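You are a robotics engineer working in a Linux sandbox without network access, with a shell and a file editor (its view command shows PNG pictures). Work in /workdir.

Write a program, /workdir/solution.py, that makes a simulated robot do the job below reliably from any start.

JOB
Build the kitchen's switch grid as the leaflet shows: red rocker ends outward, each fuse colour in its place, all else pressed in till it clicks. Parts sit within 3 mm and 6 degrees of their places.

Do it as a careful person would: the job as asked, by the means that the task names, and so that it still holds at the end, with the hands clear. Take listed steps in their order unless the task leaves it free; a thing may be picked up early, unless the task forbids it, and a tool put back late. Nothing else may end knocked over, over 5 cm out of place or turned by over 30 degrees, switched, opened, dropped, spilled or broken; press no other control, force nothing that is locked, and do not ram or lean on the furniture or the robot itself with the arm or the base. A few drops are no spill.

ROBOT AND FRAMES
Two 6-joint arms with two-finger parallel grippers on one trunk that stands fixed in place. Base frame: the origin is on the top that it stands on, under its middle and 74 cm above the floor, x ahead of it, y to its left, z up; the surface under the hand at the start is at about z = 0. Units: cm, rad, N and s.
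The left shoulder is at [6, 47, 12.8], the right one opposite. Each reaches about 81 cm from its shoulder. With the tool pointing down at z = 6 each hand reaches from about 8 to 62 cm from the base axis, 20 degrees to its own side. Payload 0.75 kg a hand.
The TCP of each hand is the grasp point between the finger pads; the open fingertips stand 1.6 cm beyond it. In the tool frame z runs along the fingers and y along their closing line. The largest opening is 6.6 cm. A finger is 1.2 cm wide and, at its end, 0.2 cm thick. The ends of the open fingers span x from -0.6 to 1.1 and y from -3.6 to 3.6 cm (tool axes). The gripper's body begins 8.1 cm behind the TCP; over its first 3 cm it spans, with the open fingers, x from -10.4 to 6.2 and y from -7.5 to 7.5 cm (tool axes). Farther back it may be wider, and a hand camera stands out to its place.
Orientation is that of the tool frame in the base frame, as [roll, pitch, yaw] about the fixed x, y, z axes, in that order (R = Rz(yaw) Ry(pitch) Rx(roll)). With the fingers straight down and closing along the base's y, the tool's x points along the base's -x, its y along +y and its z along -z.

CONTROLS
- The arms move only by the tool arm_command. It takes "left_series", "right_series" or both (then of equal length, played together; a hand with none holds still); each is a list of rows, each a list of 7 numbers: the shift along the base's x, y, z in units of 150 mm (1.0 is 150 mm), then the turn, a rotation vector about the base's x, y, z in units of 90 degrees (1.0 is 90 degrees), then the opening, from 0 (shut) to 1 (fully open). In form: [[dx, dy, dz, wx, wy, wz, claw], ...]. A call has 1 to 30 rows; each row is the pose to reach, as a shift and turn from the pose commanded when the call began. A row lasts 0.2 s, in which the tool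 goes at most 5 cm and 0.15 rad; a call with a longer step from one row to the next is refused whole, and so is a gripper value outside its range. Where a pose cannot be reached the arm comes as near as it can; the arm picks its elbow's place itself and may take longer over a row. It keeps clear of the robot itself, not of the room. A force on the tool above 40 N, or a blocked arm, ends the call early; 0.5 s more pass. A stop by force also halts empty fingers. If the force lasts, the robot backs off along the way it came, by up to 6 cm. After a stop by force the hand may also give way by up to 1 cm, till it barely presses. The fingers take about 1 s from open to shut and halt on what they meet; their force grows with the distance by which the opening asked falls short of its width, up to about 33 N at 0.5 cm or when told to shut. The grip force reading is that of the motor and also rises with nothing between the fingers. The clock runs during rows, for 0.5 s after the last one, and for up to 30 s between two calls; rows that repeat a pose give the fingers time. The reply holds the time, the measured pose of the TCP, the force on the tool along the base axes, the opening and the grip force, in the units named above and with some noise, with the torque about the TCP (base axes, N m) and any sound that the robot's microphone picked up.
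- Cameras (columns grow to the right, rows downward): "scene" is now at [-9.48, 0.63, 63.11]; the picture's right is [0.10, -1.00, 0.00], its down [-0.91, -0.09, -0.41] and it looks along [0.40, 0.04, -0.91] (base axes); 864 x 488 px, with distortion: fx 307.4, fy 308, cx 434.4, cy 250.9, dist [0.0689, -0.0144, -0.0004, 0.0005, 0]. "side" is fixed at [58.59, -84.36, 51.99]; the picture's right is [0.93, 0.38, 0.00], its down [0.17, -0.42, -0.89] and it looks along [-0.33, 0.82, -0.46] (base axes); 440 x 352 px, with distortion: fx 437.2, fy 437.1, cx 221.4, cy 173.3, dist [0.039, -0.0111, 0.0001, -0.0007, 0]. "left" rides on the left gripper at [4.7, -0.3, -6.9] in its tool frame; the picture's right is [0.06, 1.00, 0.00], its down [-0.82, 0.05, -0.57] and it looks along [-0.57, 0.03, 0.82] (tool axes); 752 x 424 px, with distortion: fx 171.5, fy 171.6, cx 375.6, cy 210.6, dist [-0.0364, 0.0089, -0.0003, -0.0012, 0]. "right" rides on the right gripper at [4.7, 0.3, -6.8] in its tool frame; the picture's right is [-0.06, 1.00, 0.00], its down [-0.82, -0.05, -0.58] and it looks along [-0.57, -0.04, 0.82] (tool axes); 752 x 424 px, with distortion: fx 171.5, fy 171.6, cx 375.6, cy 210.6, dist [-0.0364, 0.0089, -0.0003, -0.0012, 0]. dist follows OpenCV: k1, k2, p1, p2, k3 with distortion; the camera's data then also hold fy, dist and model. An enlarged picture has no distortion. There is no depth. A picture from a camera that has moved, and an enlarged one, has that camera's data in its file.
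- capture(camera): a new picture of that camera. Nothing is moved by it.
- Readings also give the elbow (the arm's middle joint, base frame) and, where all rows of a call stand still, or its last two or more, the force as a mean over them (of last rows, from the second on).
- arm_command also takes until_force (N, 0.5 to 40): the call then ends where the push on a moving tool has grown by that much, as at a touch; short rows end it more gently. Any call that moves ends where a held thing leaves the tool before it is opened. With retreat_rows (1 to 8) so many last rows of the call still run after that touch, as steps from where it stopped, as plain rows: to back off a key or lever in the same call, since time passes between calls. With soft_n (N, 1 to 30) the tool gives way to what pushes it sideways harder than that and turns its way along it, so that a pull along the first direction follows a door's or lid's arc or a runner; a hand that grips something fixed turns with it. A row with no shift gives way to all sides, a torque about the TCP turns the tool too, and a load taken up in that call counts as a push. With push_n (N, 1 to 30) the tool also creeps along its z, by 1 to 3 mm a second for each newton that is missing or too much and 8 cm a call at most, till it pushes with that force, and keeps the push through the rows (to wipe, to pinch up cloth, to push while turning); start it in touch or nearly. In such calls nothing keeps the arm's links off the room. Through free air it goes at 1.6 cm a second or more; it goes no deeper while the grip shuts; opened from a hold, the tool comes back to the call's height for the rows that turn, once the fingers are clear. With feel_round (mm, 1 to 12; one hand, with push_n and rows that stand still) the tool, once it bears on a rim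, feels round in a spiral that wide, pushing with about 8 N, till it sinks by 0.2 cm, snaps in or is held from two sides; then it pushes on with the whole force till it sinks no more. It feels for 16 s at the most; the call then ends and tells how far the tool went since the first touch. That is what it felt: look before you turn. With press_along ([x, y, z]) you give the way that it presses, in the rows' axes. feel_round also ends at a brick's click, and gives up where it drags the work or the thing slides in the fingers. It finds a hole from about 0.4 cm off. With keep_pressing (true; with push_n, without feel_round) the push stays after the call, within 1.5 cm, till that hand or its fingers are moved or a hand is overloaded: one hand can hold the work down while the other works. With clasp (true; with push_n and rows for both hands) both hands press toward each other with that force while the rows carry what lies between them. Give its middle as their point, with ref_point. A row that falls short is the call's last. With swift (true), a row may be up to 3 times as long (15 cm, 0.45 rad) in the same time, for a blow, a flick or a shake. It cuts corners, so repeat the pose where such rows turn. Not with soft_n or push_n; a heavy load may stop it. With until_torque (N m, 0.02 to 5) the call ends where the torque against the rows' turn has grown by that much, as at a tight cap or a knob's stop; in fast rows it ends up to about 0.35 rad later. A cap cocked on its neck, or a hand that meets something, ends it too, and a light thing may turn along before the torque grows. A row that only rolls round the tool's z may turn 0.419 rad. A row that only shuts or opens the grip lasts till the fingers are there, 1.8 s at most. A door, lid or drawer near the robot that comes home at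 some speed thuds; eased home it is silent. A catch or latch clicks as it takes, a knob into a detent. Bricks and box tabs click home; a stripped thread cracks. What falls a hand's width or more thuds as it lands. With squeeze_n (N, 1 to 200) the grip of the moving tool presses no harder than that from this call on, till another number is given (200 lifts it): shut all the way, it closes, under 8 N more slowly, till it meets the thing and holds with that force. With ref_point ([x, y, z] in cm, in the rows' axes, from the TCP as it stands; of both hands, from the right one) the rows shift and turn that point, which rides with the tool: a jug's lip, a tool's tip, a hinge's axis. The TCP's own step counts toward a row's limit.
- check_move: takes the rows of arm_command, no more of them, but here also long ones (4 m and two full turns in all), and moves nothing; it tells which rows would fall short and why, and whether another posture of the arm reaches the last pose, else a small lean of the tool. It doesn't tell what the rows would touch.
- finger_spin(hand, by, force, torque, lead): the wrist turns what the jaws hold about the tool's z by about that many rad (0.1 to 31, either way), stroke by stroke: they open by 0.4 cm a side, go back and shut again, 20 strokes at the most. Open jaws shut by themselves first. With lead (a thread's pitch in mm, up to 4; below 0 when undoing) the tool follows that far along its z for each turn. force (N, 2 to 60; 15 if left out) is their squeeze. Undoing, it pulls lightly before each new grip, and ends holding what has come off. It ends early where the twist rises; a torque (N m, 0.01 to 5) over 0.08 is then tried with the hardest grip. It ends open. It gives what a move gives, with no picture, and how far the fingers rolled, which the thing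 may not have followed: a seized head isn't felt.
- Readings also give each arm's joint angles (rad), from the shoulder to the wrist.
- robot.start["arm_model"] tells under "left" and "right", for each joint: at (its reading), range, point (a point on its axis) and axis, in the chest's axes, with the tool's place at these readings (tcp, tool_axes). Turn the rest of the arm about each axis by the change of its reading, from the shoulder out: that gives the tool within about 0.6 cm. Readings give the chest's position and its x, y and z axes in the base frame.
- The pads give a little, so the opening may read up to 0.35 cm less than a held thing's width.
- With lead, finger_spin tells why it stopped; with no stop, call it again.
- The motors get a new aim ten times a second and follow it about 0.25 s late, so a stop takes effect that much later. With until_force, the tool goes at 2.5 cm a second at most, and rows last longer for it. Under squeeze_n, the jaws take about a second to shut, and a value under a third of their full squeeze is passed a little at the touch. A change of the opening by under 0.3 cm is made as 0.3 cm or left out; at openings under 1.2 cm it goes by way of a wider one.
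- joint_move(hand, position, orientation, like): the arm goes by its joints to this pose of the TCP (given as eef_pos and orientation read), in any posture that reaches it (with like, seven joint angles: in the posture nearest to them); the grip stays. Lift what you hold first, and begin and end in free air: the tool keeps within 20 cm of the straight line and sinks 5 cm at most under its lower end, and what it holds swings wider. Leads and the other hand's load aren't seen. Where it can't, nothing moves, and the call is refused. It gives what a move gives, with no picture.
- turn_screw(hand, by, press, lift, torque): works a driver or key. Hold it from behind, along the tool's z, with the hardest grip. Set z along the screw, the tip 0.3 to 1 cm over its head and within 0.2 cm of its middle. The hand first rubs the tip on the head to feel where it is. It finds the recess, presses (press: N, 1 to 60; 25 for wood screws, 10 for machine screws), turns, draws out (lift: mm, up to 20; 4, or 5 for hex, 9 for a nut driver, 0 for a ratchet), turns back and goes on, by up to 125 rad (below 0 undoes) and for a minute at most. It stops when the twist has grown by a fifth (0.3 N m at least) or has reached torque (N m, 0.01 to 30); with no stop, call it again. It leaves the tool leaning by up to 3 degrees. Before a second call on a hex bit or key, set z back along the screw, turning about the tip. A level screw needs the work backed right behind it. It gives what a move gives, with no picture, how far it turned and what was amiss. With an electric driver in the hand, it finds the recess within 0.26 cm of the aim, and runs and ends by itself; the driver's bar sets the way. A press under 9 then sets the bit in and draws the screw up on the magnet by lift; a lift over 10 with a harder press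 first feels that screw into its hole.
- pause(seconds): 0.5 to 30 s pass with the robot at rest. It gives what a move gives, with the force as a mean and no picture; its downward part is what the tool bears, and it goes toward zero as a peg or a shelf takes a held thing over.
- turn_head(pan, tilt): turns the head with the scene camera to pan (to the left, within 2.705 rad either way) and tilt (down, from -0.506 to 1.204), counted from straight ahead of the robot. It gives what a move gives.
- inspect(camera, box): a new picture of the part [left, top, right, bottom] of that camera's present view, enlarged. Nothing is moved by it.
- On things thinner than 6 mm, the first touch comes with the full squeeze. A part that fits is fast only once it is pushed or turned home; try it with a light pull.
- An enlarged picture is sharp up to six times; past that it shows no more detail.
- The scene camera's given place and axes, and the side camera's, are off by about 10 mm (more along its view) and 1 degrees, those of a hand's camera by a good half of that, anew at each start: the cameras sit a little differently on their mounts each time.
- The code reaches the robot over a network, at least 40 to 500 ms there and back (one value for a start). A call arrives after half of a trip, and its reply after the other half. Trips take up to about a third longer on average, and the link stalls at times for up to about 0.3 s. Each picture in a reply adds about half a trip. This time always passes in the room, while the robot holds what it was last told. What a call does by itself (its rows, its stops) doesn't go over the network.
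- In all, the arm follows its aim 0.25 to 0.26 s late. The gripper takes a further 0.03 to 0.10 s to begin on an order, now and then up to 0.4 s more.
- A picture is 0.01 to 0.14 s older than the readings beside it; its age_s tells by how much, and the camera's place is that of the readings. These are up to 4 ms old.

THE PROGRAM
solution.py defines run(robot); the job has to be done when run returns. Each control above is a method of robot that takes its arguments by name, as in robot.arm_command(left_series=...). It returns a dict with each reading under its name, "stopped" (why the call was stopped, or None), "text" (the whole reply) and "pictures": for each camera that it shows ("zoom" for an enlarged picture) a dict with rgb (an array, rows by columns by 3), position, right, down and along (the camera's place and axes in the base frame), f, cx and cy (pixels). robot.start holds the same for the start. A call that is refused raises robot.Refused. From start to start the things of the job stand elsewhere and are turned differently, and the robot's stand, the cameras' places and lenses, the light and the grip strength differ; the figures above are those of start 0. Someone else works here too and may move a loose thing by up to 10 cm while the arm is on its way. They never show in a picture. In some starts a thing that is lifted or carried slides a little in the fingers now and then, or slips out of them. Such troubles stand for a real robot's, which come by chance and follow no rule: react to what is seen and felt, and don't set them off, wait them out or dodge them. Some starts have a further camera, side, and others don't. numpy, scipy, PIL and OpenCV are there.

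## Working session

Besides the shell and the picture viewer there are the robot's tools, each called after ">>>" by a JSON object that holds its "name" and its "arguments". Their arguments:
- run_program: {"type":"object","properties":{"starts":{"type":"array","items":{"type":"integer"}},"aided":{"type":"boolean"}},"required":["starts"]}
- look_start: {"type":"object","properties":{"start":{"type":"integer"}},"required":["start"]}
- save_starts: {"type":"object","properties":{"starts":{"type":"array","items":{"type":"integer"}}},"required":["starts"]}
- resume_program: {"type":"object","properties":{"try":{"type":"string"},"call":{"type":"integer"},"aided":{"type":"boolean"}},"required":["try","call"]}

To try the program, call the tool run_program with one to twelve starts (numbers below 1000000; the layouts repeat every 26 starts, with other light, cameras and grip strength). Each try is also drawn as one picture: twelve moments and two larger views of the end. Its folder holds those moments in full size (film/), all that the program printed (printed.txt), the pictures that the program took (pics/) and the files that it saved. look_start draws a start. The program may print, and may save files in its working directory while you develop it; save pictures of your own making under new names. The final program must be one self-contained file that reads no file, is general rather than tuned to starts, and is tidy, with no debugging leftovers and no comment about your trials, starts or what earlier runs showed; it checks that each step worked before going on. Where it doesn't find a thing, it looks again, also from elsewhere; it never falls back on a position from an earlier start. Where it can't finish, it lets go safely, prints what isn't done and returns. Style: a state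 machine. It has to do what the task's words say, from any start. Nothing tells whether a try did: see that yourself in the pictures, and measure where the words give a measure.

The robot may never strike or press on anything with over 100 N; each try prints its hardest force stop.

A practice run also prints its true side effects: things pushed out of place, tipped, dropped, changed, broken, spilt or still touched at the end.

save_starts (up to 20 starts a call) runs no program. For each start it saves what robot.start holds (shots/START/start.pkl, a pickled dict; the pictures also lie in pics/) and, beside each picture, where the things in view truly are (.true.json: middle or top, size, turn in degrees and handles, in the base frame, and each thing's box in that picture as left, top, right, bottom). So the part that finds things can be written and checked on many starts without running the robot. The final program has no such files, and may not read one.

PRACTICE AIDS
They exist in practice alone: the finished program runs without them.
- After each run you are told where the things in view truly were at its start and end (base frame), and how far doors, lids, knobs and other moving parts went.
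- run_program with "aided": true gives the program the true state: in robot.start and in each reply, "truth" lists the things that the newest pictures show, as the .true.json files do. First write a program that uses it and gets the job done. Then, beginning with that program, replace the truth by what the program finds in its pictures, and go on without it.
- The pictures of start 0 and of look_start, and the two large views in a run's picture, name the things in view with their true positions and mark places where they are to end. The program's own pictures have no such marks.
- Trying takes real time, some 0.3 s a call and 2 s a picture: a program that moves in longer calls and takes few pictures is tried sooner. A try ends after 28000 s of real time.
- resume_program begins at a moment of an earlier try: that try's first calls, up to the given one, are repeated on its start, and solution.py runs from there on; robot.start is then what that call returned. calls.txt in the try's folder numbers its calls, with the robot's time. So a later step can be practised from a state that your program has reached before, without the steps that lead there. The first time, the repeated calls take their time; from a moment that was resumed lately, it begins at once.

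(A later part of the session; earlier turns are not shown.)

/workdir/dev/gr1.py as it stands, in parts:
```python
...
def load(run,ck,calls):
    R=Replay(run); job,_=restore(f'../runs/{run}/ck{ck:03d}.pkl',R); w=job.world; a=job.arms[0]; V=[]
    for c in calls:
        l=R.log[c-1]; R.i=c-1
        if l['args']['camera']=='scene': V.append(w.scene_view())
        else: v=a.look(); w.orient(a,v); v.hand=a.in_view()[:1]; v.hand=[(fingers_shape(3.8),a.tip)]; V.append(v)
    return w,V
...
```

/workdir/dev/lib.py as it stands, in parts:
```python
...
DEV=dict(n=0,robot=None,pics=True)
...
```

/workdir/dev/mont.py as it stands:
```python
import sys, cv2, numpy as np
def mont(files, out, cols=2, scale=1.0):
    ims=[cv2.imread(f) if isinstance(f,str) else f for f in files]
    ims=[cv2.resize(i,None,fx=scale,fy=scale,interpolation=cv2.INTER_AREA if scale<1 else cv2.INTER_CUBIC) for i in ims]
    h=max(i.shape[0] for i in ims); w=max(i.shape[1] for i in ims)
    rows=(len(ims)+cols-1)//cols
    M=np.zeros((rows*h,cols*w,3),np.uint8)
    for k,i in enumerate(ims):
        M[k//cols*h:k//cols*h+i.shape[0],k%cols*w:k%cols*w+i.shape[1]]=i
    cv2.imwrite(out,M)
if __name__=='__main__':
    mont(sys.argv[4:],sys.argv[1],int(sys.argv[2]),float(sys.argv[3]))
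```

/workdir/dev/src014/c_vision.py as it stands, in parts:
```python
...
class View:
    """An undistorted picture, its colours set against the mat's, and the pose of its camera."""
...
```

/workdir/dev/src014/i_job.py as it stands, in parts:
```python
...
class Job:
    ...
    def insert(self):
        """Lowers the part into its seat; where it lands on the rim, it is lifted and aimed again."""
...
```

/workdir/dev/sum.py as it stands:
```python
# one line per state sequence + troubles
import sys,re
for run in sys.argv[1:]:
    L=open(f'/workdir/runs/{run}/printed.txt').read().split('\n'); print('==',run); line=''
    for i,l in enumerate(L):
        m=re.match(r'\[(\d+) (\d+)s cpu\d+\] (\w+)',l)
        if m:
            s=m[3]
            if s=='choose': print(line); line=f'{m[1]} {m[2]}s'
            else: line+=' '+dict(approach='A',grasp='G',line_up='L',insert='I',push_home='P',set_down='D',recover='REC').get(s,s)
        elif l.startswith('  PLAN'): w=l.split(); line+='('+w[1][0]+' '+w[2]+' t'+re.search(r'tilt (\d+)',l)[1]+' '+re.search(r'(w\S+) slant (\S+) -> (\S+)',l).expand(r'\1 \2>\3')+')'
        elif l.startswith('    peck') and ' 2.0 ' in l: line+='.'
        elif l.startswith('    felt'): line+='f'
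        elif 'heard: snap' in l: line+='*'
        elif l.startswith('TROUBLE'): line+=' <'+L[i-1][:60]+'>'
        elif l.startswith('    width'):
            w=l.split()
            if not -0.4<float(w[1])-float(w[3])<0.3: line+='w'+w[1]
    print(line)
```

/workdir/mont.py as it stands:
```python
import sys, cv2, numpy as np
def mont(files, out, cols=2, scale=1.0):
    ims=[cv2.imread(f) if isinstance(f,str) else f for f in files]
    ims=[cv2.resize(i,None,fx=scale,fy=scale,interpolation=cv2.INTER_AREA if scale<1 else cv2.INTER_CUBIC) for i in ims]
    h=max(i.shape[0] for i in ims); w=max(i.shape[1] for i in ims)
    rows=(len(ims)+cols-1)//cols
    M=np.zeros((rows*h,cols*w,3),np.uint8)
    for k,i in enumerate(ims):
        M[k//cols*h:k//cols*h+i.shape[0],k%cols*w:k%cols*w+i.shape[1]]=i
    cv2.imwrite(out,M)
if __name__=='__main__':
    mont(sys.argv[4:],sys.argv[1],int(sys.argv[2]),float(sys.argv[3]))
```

```bash
cd /workdir
cat > dev/bl.py <<'E'
# bench loader
import sys; sys.path.insert(0,'/workdir/dev')
from lib import *
cv2.setNumThreads(1); DEV['pics']=False
def bench(tags,runs=None):
    out=[]
    for f in sorted(glob.glob('/workdir/dev/bench/*.pkl')):
        if runs and not any(r in f for r in runs): continue
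        out+=[o for o in pickle.load(open(f,'rb')) if o['tag'] in tags]
    return out
def view_of(o): return View({**o['pic'],'rgb':cv2.imdecode(o['pic']['rgb'],1)},o['T'].copy(),o['cast'])
def true_near(o,kind,point):
    """truth entry of this kin nearest to a world point, and the shift world - true"""
    tr=o['truth'] or []
    h=[t for t in tr if 'housing' in t['name']]
    key={'switch':'switch module','holder':'fuse holder','grommet':'grommet','frame':'frame','plate':'plate'}.get(kind,'carrier')
    c=[t for t in tr if key in t['name']]
    if not h or not c: return None,None
    sh=o['large']['housing'].middle-h[0]['centre']; sh[2]=0
    return min(c,key=lambda t:np.linalg.norm(t['centre']+sh-point)),sh
E
python - <<'E'
import sys; sys.path.insert(0,'dev')
from bl import *
B=bench(['hold'],['54'])
o=B[3]
print(o.keys()); 
for t in o['truth']: print(t)
print(collections.Counter(o['held'].kind for o in bench(['hold'])))
E
python dev/sum.py 014_start54 014_start58 014_start60 014_start64
```

```text
dict_keys(['tag', 'run', 'call', 'pic', 'cast', 'T', 'tip', 'width', 'truth', 'held', 'large', 'seated', 'loose', 'goal', 'seat', 'grip', 'pick', 'held0'])
{'name': 'switch housing', 'centre': [26.0, -1.0, 3.4], 'size': [18.0, 18.0, 6.7], 'yaw': 63.0, 'tilt': 0, 'foot_top_z': [0.0, 6.7]}
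{'name': 'fuse carrier', 'centre': [23.3, -16.1, 3.0], 'size': [1.4, 2.0, 3.6], 'yaw': 37.0, 'tilt': 0, 'foot_top_z': [1.2, 4.8]}
{'name': 'fuse carrier', 'centre': [15.6, -26.4, 0.6], 'size': [1.4, 2.0, 3.6], 'yaw': 26.0, 'tilt': 86, 'foot_top_z': [-0.2, 1.5]}
{'name': 'fuse carrier', 'centre': [21.1, -37.8, 3.0], 'size': [1.4, 2.0, 3.6], 'yaw': -53.0, 'tilt': 0, 'foot_top_z': [1.2, 4.8]}
{'name': 'fuse carrier', 'centre': [26.1, -33.7, 3.0], 'size': [1.4, 2.0, 3.6], 'yaw': -160.0, 'tilt': 0, 'foot_top_z': [1.2, 4.8]}
{'name': 'cable grommet', 'centre': [27.5, 2.1, 3.0], 'size': [2.6, 2.6, 1.5], 'yaw': 110.0, 'tilt': 24, 'foot_top_z': [1.5, 4.4]}
{'name': 'cable grommet', 'centre': [28.8, 27.3, 2.0], 'size': [2.6, 2.6, 1.5], 'yaw': 106.0, 'tilt': 0, 'foot_top_z': [1.2, 2.7]}
{'name': 'grid frame', 'centre': [40.5, 24.5, 2.5], 'size': [13.9, 13.9, 0.8], 'yaw': -90.0, 'tilt': 0, 'foot_top_z': [2.1, 2.9]}
{'name': 'switch module', 'centre': [21.6, 15.2, 2.4], 'size': [2.5, 4.6, 3.9], 'yaw': 58.0, 'tilt': 86, 'foot_top_z': [1.0, 3.8]}
{'name': 'fuse holder', 'centre': [35.3, -40.2, 2.0], 'size': [2.5, 4.6, 3.6], 'yaw': -99.0, 'tilt': 84, 'foot_top_z': [-0.2, 4.2]}
{'name': 'switch module', 'centre': [41.6, 11.3, 1.6], 'size': [2.5, 4.6, 3.9], 'yaw': -94.0, 'tilt': 119, 'foot_top_z': [-0.4, 3.7]}
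{'name': 'fuse holder', 'centre': [29.4, -24.8, 3.0], 'size': [2.5, 4.6, 3.6], 'yaw': -90.0, 'tilt': 0, 'foot_top_z': [1.2, 4.8]}
{'name': 'switch module', 'centre': [19.9, 34.7, 2.0], 'size': [2.5, 4.6, 3.9], 'yaw': 173.0, 'tilt': 108, 'foot_top_z': [-0.4, 4.4]}
{'name': 'fuse holder', 'centre': [34.4, -16.5, 2.4], 'size': [2.5, 4.6, 3.6], 'yaw': 90.0, 'tilt': 80, 'foot_top_z': [0.8, 4.0]}
{'name': 'switch module', 'centre': [28.0, 37.5, 2.0], 'size': [2.5, 4.6, 3.9], 'yaw': 100.0, 'tilt': 95, 'foot_top_z': [-0.1, 4.0]}
{'name': 'fuse holder', 'centre': [28.7, -42.0, 1.8], 'size': [2.5, 4.6, 3.6], 'yaw': -107.0, 'tilt': 0, 'foot_top_z': [0.0, 3.6]}
Counter({'switch': 231, 'red fuse': 55, 'brown fuse': 48, 'frame': 46, 'holder': 37, 'grommet': 29, 'plate': 12, 'black fuse': 9})
== 014_start54
 begin calibrate
31 51s A(l grommet t0 w2.6 0>0) G L replan(l grommet t0 w2.6 -23>-23) L replan(l grommet t0 w2.6 0>0) L I.. P*
55 79s A(l grommet t0 w2.6 0>0) G L I...f P*
79 122s A(l frame t0 w2.1 0>0) G L <line_up: the left arm was stopped: stopped in row 8 (left ha> REC
100 138s A(l frame t0 w2.1 0>0) G L I. P*
118 177s A(l switch t96 w4.6 -37>63) G D replan(l switch t95 w4.6 -37>63) D
130 194s A(l switch t0 w3.4 0>0) G L replan(l switch t0 w3.4 16>16) L replan(l switch t0 w3.4 2>1) L replan(l switch t0 w3.4 18>18) L replan(l switch t0 w3.4 2>2) L replan(l switch t0 w3.4 2>2) D
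150 220s A(l switch t0 w3.4 0>0)(l switch t0 w3.4 0>0) G L I. P*
166 238s A(l switch t119 w4.6 -14>14) G D
176 253s A(l switch t90 w4.6 -27>63) G D replan(l switch t86 w4.6 -23>63) D replan(l switch t86 w4.6 -23>63) D
190 272s A(l switch t0 w3.4 0>0)(l switch t0 w3.4 0>0) G L replan(l switch t0 w3.4 25>24) L replan(l switch t0 w3.4 11>10) L I.. P*
212 297s A(l switch t109 w3.8 19>-13) G D
222 310s A(l switch t90 w3.4 55>-35) G L replan(l switch t86 w3.4 58>-27) L I. P check_seat
243 334s A(l switch t0 w3.4 0>0) <approach: the switch is not where it was> REC
256 343s A(l switch t86 w4.6 -2>-2) G D
266 371s A(l switch t86 w3.4 51>-34) G L <line_up: the left arm was stopped: stopped in row 1 (left ha> REC replan(l switch t85 w3.4 50>-34) L replan(l switch t85 w3.4 62>-23) L <line_up: the left arm was stopped: stopped in row 1 (left ha> REC replan(l switch t85 w3.4 62>-23) L <line_up: the left arm was stopped: stopped in row 1 (left ha> REC replan(l switch t85 w3.4 62>-23) L replan(l switch t85 w3.4 61>-24) D
326 436s A(l switch t0 w3.4 0>0) G L replan(l switch t0 w3.4 26>26) L replan(l switch t0 w3.4 13>12) L replan(l switch t0 w3.4 29>29) L replan(l switch t0 w3.4 16>16) L replan(l switch t0 w3.4 16>16) D
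351 467s A(l switch t0 w3.4 0>0) G L replan(l switch t0 w3.4 21>21) L replan(l switch t0 w3.4 -1>-1) L replan(l switch t0 w3.4 20>20) L replan(l switch t0 w3.4 1>1) L replan(l switch t0 w3.4 1>1) D
375 495s A(l switch t0 w3.4 0>0) G L replan(l switch t0 w3.4 26>25) L replan(l switch t0 w3.4 3>3) L replan(l switch t0 w3.4 19>19) L replan(l switch t0 w3.4 3>3) L replan(l switch t0 w3.4 3>3) D
399 522s A(l switch t0 w3.4 0>0) G L replan(l switch t0 w3.4 18>18) L replan(l switch t0 w3.4 2>2) L replan(l switch t0 w3.4 24>24) L replan(l switch t0 w3.4 0>0) L replan(l switch t0 w3.4 0>0) D
423 550s A(l switch t0 w3.4 0>0) G L replan(l switch t0 w3.4 24>24) L replan(l switch t0 w3.4 2>2) L replan(l switch t0 w3.4 20>20) L replan(l switch t0 w3.4 0>-1) L replan(l switch t0 w3.4 0>-1) D
445 575s A(l switch t0 w3.4 0>0)(l switch t0 w3.4 0>0) G L replan(l switch t0 w3.4 27>27) L replan(l switch t0 w3.4 3>3) L replan(l switch t0 w3.4 17>17) L replan(l switch t0 w3.4 1>1) L replan(l switch t0 w3.4 1>1) D
469 604s A(l switch t0 w3.4 0>0)(l switch t0 w3.4 0>0) G L replan(l switch t0 w3.4 17>17) L replan(l switch t0 w3.4 34>34) L replan(l switch t0 w3.4 2>1) L replan(l switch t0 w3.4 18>18) L replan(l switch t0 w3.4 18>18) D
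499 637s A(l switch t0 w3.4 0>0) G L replan(l switch t0 w3.4 19>18) L replan(l switch t0 w3.4 1>1) L replan(l switch t0 w3.4 23>23) L replan(l switch t0 w3.4 3>3) L replan(l switch t0 w3.4 3>3) D
521 664s A(l switch t0 w3.4 0>0) G L replan(l switch t0 w3.4 21>21) L replan(l switch t0 w3.4 4>4) L replan(l switch t0 w3.4 27>27) L replan(l switch t0 w3.4 11>10) L replan(l switch t0 w3.4 11>10) D
549 695s A(l switch t0 w3.4 0>0) G L replan(l switch t0 w3.4 28>28) L replan(l switch t0 w3.4 12>12) L replan(l switch t0 w3.4 31>31) L replan(l switch t0 w3.4 4>3) L replan(l switch t0 w3.4 4>3) D
573 724s A(l switch t0 w3.4 0>0) G L replan(l switch t0 w3.4 31>31) L replan(l switch t0 w3.4 11>10) L I. P*
597 750s A(r switch t0 w3.4 6>7)
600 756s A(r switch t0 w3.4 6>7)
602 758s A(r switch t80 w3.4 45>-35)
605 764s A(r switch t84 w3.4 -41>49)
607 768s search
610 773s A(r switch t87 w2.5 -38>49) <approach: the switch is not where it was> REC
625 789s search
627 802s A(l switch t87 w2.5 -24>63)(l switch t87 w2.5 -31>56) G
632 812s A(l switch t87 w2.5 -31>56)(l switch t97 w4.6 -34>63) G D
643 829s A(l switch t0 w3.4 0>0) Gw3.92
649 837s A(l switch t0 w3.4 0>0) G L I.. P*
669 863s A(r holder t0 w2.5 0>0) G L I. P*
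684 882s A(r holder t0 w2.5 0>0) G L I. P*
699 898s A(r holder t79 w4.6 37>-42)(r holder t80 w4.6 38>-42) G D
709 913s A(r holder t0 w2.5 0>0) G L I.. P*
726 931s A(r holder t85 w4.6 -36>56) G D
736 946s A(r holder t0 w2.5 7>7) G L I. P*
750 963s A(r brown t0 w1.4 0>0) G L replan(r brown t0 w1.4 0>0) D
762 981s A(r brown t0 w2.0 0>0)(r brown t15 w2.0 15>0) G L replan(r brown t15 w2.0 31>16) D
774 997s A(r brown t0 w2.0 0>0) G L I.. P check_seat press check_seat press check_seat
813 1039s A(r brown t0 w2.0 0>0) G L I. P check_seat press check_seat press check_seat
845 1074s A(r red t85 w2.0 43>-42) G
850 1081s A(r red t85 w2.0 -36>49) G
856 1090s A(r red t85 w2.0 -22>63) G
861 1097s A(r red t86 w2.0 44>-42) G
867 1106s A(r red t85 w2.0 -36>49) G
872 1114s A(r red t85 w2.0 -22>63) G
878 1129s A(r red t85 w2.0 43>-42) G
884 1139s A(r red t85 w2.0 -36>49) G
889 1147s A(r red t85 w2.0 -22>63) G
894 1153s A(r red t86 w2.0 44>-42) G
900 1162s A(r red t85 w2.0 -36>49) G
906 1172s A(r red t85 w2.0 -22>63) G
911 1178s A(r red t86 w2.0 44>-42) G
917 1188s A(r red t85 w2.0 -36>49) G
922 1196s A(r red t85 w2.0 -22>63) G
928 1211s A(r red t85 w2.0 -36>49) G
933 1218s A(r red t85 w2.0 43>-42) G
939 1228s A(r red t85 w2.0 -22>63) G D
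952 1247s A(r red t0 w2.0 0>0) G L I.. P check_seat
976 1272s A(r red t0 w2.0 0>0) G L I. P check_seat press check_seat
1000 1298s A(r red t0 w2.0 0>0) Gw2.45
1006 1306s A(r red t4 w2.0 9>14)(r red t3 w2.0 10>7) G L I.. P check_seat press check_seat
1035 1338s A(r red t0 w2.0 7>7) G L replan(r red t3 w2.0 10>8) D
1049 1355s A(r red t0 w2.0 0>0) G L I. P check_seat
1072 1378s A(r black t179 w2.0 -40>49) A(r black t31 w2.0 -25>7) A(r black t13 w2.0 15>7)(r black t0 w2.0 7>7) G L I. P check_seat press check_seat press check_seat
1112 1426s A(r plate t0 w3.4 -6>-7) G L lay_plate check_seat press*
1136 1472s
== 014_start58
 begin calibrate
31 48s A(l grommet t0 w2.6 0>0) G L I...f P check_seat
54 90s A(l grommet t0 w2.6 14>14) G L <line_up: the housing is not where it was> REC replan(l grommet t0 w2.6 13>14) L <line_up: the housing is not where it was> REC replan(l grommet t0 w2.6 13>14) L I.. P*
95 133s A(l grommet t0 w2.6 0>0)(l grommet t0 w2.6 0>0) G L I... P*
114 154s A(l frame t0 w2.1 6>7) G L I. P*
132 174s A(l switch t53 w3.4 -39>14) G L I.. P*
148 193s A(l switch t86 w3.4 -23>63) Gw3.89
154 201s A(l switch t112 w4.6 -10>-28) G D
164 216s A(l switch t90 w3.4 55>-35)(l switch t86 w3.4 51>-35) Gw3.92
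170 224s A(l switch t86 w4.6 -37>49)(l switch t86 w4.6 -37>49) G D
183 242s A(l switch t0 w3.4 0>0) G L I.. P*
203 262s A(r switch t87 w4.6 38>-49)(r switch t86 w4.6 37>-49) G D
216 280s A(l switch t0 w3.4 7>7) G L I.. P*
235 304s A(l switch t86 w4.6 -4>-5) G D
245 316s A(l switch t85 w3.4 50>-35)(l switch t85 w3.4 50>-35) Gw3.95
251 323s A(l switch t85 w4.6 -36>49)(l switch t86 w4.6 -37>49) G D
263 340s A(r switch t0 w3.4 0>0) G L I. P*
282 360s A(r holder t0 w2.5 0>0) G L I. P*
300 380s A(r holder t0 w2.5 -6>-7) G L I...f L I.. P*
331 429s A(r holder t0 w2.5 14>14) G L I. P*
346 446s A(r holder t54 w2.5 -26>27) G L I. P*
363 466s A(r black t0 w2.0 14>14) G L I. P check_seat press check_seat press check_seat
407 510s A(r red t0 w2.0 6>7) G L I.. P check_seat press check_seat press check_seat
446 550s A(r brown t0 w2.0 0>0) G L I.. P check_seat
468 572s A(r brown t0 w2.0 14>14) G L I.. P check_seat press check_seat press check_seat
512 623s A(r red t0 w2.0 6>7) G L replan(r red t1 w2.0 5>6) L I. P L I... P L replan(r red t1 w2.0 6>8) L replan(r red t1 w2.0 6>8) D
562 676s A(r red t0 w2.0 7>7) G L I. P L replan(r red t0 w2.0 7>7) D replan(r red t0 w2.0 5>5) D
587 703s A(r red t0 w2.0 7>7) G L I. P check_seat press check_seat
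614 730s A(r red t0 w2.0 6>7) G L I. P check_seat press check_seat
641 757s A(r plate t0 w3.4 0>0) G L lay_plate check_seat
667 799s look_closer <look_closer: the plate is not where it was> REC
678 805s A(r plate t5 w3.4 5>0) G L <line_up: the housing is not where it was> REC replan(r plate t5 w3.4 5>0) L <line_up: the housing is not where it was> REC replan(r plate t5 w3.4 5>0) L <line_up: the housing is not where it was> REC replan(r plate t5 w3.4 5>0) L <line_up: the housing is not where it was> REC replan(r plate t5 w3.4 5>0) L replan(r plate t5 w3.4 5>5) D
712 851s A(r plate t5 w3.4 5>0) G L <line_up: the housing is not where it was> REC replan(r plate t5 w3.4 5>0) L <line_up: the housing is not where it was> REC replan(r plate t5 w3.4 5>0) L <line_up: the housing is not where it was> REC replan(r plate t5 w3.4 5>0) L <line_up: the housing is not where it was> REC
== 014_start60
 begin calibrate
31 46s A(l grommet t0 w2.6 0>0) G L I.* P
43 61s A(l grommet t0 w2.6 0>0) G L I. P check_seat press*
65 86s A(l frame t0 w2.1 0>0) G L replan(l frame t0 w2.1 0>0) L replan(l frame t0 w2.1 0>0) L replan(l frame t0 w2.1 0>0) L replan(l frame t0 w2.1 0>0) L replan(l frame t0 w2.1 0>0) D
103 126s A(l frame t0 w2.1 0>0) G L I. P L replan(l frame t0 w2.1 12>12) L I. P L replan(l frame t0 w2.1 25>25) L replan(l frame t0 w2.1 25>25) D
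141 165s A(l frame t0 w2.1 0>0) G L I.. P L replan(l frame t0 w2.1 12>12) L replan(l frame t0 w2.1 12>12) L replan(l frame t0 w2.1 12>12) D
183 208s A(l frame t0 w2.1 0>0) <approach: the frame is not where it was> REC
196 213s A(l frame t0 w2.1 0>0) G L I.. P check_seat press check_seat
225 260s A(l frame t0 w2.1 0>0)(l frame t4 w2.1 4>0) G L I. P L I.. P*
262 295s A(l switch t0 w3.4 0>0) G L <line_up: the left arm was stopped: stopped in row 9 (left ha> REC
281 310s A(l switch t69 w3.4 41>-27) G L <line_up: the left arm was stopped: stopped in row 9 (left ha> REC
299 337s A(l switch t0 w3.4 0>0) G L replan(l switch t0 w3.4 -17>-18) L replan(l switch t0 w3.4 -5>-5) L replan(l switch t0 w3.4 12>12) L replan(l switch t0 w3.4 17>17) D
329 385s A(l switch t0 w3.4 0>0)(l switch t86 w4.6 -4>-5) G D
341 399s A(l switch t85 w3.4 50>-35) G
346 406s A(l switch t86 w4.6 -37>49) Gw0.00
353 417s A(l switch t90 w4.6 -39>56) G D
365 433s A(l switch t0 w3.4 0>0) G L <line_up: the housing is not where it was> REC replan(l switch t0 w3.4 0>0) L I. P*
390 465s A(l switch t85 w4.6 -36>49) <approach: the switch is not where it was> REC
402 472s A(l switch t86 w3.4 58>-27) G
407 490s A(l switch t86 w4.6 -23>63) G D
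419 506s A(l switch t0 w3.4 0>0) Gw3.94
426 516s A(l switch t0 w3.4 0>0) G L I. P*
445 540s A(l switch t85 w4.6 43>-42) <approach: the left arm was stopped: stopped in row 8 (left h> REC
456 546s A(l switch t86 w4.6 44>-42) G
461 564s A(l switch t86 w4.6 -23>63) G
467 572s A(l switch t86 w4.6 -44>42) G
472 578s A(l switch t86 w4.6 44>-42) G
478 587s A(l switch t86 w3.4 58>-27) G
483 593s A(l switch t85 w4.6 -36>49) G
489 602s A(l switch t86 w4.6 -23>63) G
494 607s A(l switch t86 w3.4 58>-27) G
500 617s A(l switch t85 w4.6 43>-42) G
505 622s A(l switch t86 w4.6 -23>63) G
511 631s A(l switch t86 w4.6 -44>42) G
516 637s A(l switch t86 w3.4 58>-27) G
522 646s A(l switch t85 w4.6 -22>63) G
528 655s A(l switch t86 w4.6 44>-42) G
534 664s A(l switch t86 w4.6 -44>42) G
540 673s A(l switch t86 w3.4 58>-27) G
546 682s A(l switch t85 w4.6 43>-42) <approach: the left arm was stopped: stopped in row 3 (left h> REC
556 686s A(l switch t86 w4.6 44>-42) G
561 704s A(l switch t86 w4.6 -23>63) G
567 713s A(l switch t86 w4.6 -44>42) G
572 719s A(l switch t86 w3.4 58>-27) G
578 728s A(l switch t85 w4.6 -22>63) G
584 736s A(l switch t86 w4.6 44>-42) G
590 746s A(l switch t86 w4.6 -44>42) G
596 755s A(l switch t86 w3.4 58>-27) G
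602 764s A(l switch t85 w4.6 43>-42) <approach: the left arm was stopped: stopped in row 3 (left h> REC
612 768s A(l switch t86 w4.6 44>-42) G
617 786s A(l switch t86 w4.6 -23>63) G
623 794s A(l switch t86 w4.6 -44>42) G
628 800s A(l switch t86 w3.4 58>-27) G
634 808s A(l switch t85 w4.6 -22>63) G
640 817s A(l switch t86 w4.6 44>-42) G
646 826s A(l switch t86 w4.6 -44>42) G
652 836s A(l switch t86 w3.4 58>-27) G
658 844s A(l switch t85 w4.6 43>-42) <approach: the left arm was stopped: stopped in row 3 (left h> REC
669 850s A(l switch t86 w4.6 44>-42) G
674 869s A(l switch t86 w4.6 -23>63) G
679 877s A(l switch t86 w4.6 -44>42) G
684 882s A(l switch t86 w3.4 58>-27) G
690 891s
== 014_start64
 begin calibrate
31 57s A(l grommet t0 w2.6 0>0) G L I. P*
44 77s A(l grommet t19 w2.6 12>-7) G L I. P*
58 99s A(l frame t0 w2.1 0>0) G L I. P*
75 122s A(l switch t0 w3.4 0>0) G L I. P*
96 149s A(l switch t86 w3.4 51>-35) <approach: the switch is not where it was> REC
108 157s A(l switch t86 w3.4 51>-35) Gw0.00
114 184s A(l switch t86 w4.6 -30>56) G D
125 203s A(r switch t0 w3.4 0>0) G L replan(r switch t0 w3.4 18>18) L replan(r switch t0 w3.4 0>0) L replan(r switch t0 w3.4 21>20) L replan(r switch t0 w3.4 0>0) L replan(r switch t0 w3.4 0>0) D
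144 235s A(r switch t0 w3.4 0>0) G L replan(r switch t0 w3.4 14>13) L replan(r switch t0 w3.4 35>35) L replan(r switch t0 w3.4 35>35) D
160 260s A(r switch t0 w3.4 0>0) G L replan(r switch t0 w3.4 15>15) L replan(r switch t0 w3.4 -14>-15) D
174 283s A(r switch t0 w3.4 0>0)(r switch t0 w3.4 0>0) G L replan(r switch t0 w3.4 14>14) L replan(r switch t0 w3.4 32>32) L replan(r switch t0 w3.4 3>3) L replan(r switch t0 w3.4 21>20) L replan(r switch t0 w3.4 21>20) D
200 320s A(r switch t0 w3.4 0>0)(r switch t0 w3.4 0>0) G L replan(r switch t0 w3.4 13>13) L replan(r switch t0 w3.4 31>31) L replan(r switch t0 w3.4 9>9) L I. P*
221 348s A(l switch t86 w4.6 -30>56) <approach: the switch is not where it was> REC
234 359s A(l switch t86 w3.4 51>-35) <approach: the switch is not where it was> REC
246 386s A(l switch t86 w3.4 51>-35) G L I. P*
266 432s A(l switch t86 w4.6 -4>-4) G D
276 449s A(l switch t86 w3.4 58>-27) G
281 456s A(l switch t86 w4.6 -44>42)(l switch t86 w3.4 -44>42) G
287 466s A(l switch t86 w4.6 -30>56) G
292 473s A(l switch t86 w3.4 44>-42) Gw3.92
300 486s A(l switch t86 w3.4 58>-27) A(l switch t86 w4.6 -44>42) A(l switch t86 w3.4 58>-27) A(l switch t86 w4.6 58>-27) G
313 509s A(l switch t85 w4.6 -43>42) A(l switch t86 w3.4 58>-27) A(l switch t86 w4.6 -44>42) A(l switch t86 w3.4 58>-27) G
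328 538s A(l switch t86 w4.6 -44>42) G
334 548s A(l switch t86 w3.4 -30>56) G D
346 566s A(r switch t0 w3.4 0>0) G L replan(r switch t0 w3.4 19>19) L replan(r switch t0 w3.4 41>41) L replan(r switch t0 w3.4 26>26) L replan(r switch t0 w3.4 2>2) L replan(r switch t0 w3.4 2>2) D
365 598s A(r switch t0 w3.4 0>0)(r switch t0 w3.4 0>0) Gw3.89
371 606s A(r switch t0 w3.4 -13>-14)(r switch t0 w3.4 -13>-14) G L replan(r switch t0 w3.4 4>4) L replan(r switch t0 w3.4 26>26) L replan(r switch t0 w3.4 0>0) L replan(r switch t0 w3.4 25>25) L replan(r switch t0 w3.4 25>25) D
389 634s A(r switch t0 w3.4 -14>-14) A(r switch t86 w4.6 -4>-5) G D
401 652s A(r switch t85 w4.6 43>-42) G D
412 670s A(r switch t0 w3.4 0>0) G L I...f L replan(r switch t0 w3.4 13>12) L I. P*
446 727s A(r holder t0 w2.5 0>0) G L I. P*
459 747s A(r holder t0 w2.5 0>0) G L I. P*
471 766s A(r holder t86 w2.5 51>-35) G L replan(r holder t86 w2.5 63>-23) L I.. P*
489 794s A(r holder t84 w4.6 23>-2) G D
500 812s A(r holder t86 w4.6 -37>49) G D
510 828s A(r holder t0 w2.5 0>0) G L I...f P*
531 862s A(r brown t0 w2.0 0>0) G L replan(r brown t0 w2.0 -1>-1) D <set_down: the right arm was stopped: stopped in row 9 (right> REC
552 884s A(r red t0 w2.0 0>0) G L replan(r red t0 w2.0 4>4) L I. P L replan(r red t0 w2.0 1>1) D
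581 932s A(r red t0 w2.0 0>0) G L replan(r red t0 w2.0 3>3) D
597 953s A(r red t0 w2.0 0>0) G L replan(r red t0 w2.0 0>0) D
611 973s A(r red t0 w2.0 0>0) G L replan(r red t0 w2.0 2>2) D
625 993s A(r red t0 w2.0 0>0) G L I. P check_seat
642 1015s A(r black t0 w2.0 0>0) G L I. P check_seat press check_seat press check_seat
676 1061s A(l red t0 w2.0 0>0) <approach: the red fuse is not where it was> REC
689 1073s A(l brown t86 w1.4 44>-42) A(r brown t86 w2.0 -4>-4) G D
702 1102s A(r brown t86 w2.0 51>-34) <approach: the brown fuse is not where it was> REC
714 1110s A(r brown t86 w2.0 51>-34) G L replan(r brown t86 w2.0 51>-35) D replan(r brown t86 w2.0 51>-35) D
728 1138s A(r brown t0 w2.0 0>0) G L replan(r brown t0 w2.0 2>2) D
744 1161s A(r brown t0 w2.0 0>0) G L I. P check_seat press check_seat press check_seat
777 1205s A(r brown t86 w2.0 -25>-26) G D
787 1221s A(r brown t85 w2.0 50>-35)(r brown t74 w2.0 39>-35) G D replan(r brown t74 w2.0 53>-21) D
799 1239s A(r brown t0 w2.0 0>0) A(r brown t85 w2.0 -5>-5) G D
811 1255s A(r brown t85 w2.0 57>-27) G L I. P L replan(r brown t81 w2.0 60>-20) D
836 1292s A(r brown t0 w2.0 0>0) A(r brown t85 w1.4 -22>63)(r brown t85 w1.4 -22>63) G D
848 1311s A(r brown t0 w2.0 0>0) G L replan(r brown t0 w2.0 0>0) D
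860 1331s A(r brown t0 w2.0 0>0) G L replan(r brown t0 w2.0 0>0) D
874 1351s A(r brown t0 w2.0 0>0) G L I. P <push_home: the right arm was stopped: stopped in row 1 (righ> REC
905 1382s A(r red t86 w1.4 2>1)
907 1391s search
938 1440s A(l red t85 w1.4 64>-20) A(l red t78 w3.7 0>-7) <approach: the red fuse is not where it was> REC
952 1457s search <search: no red fuse is to be found>
```

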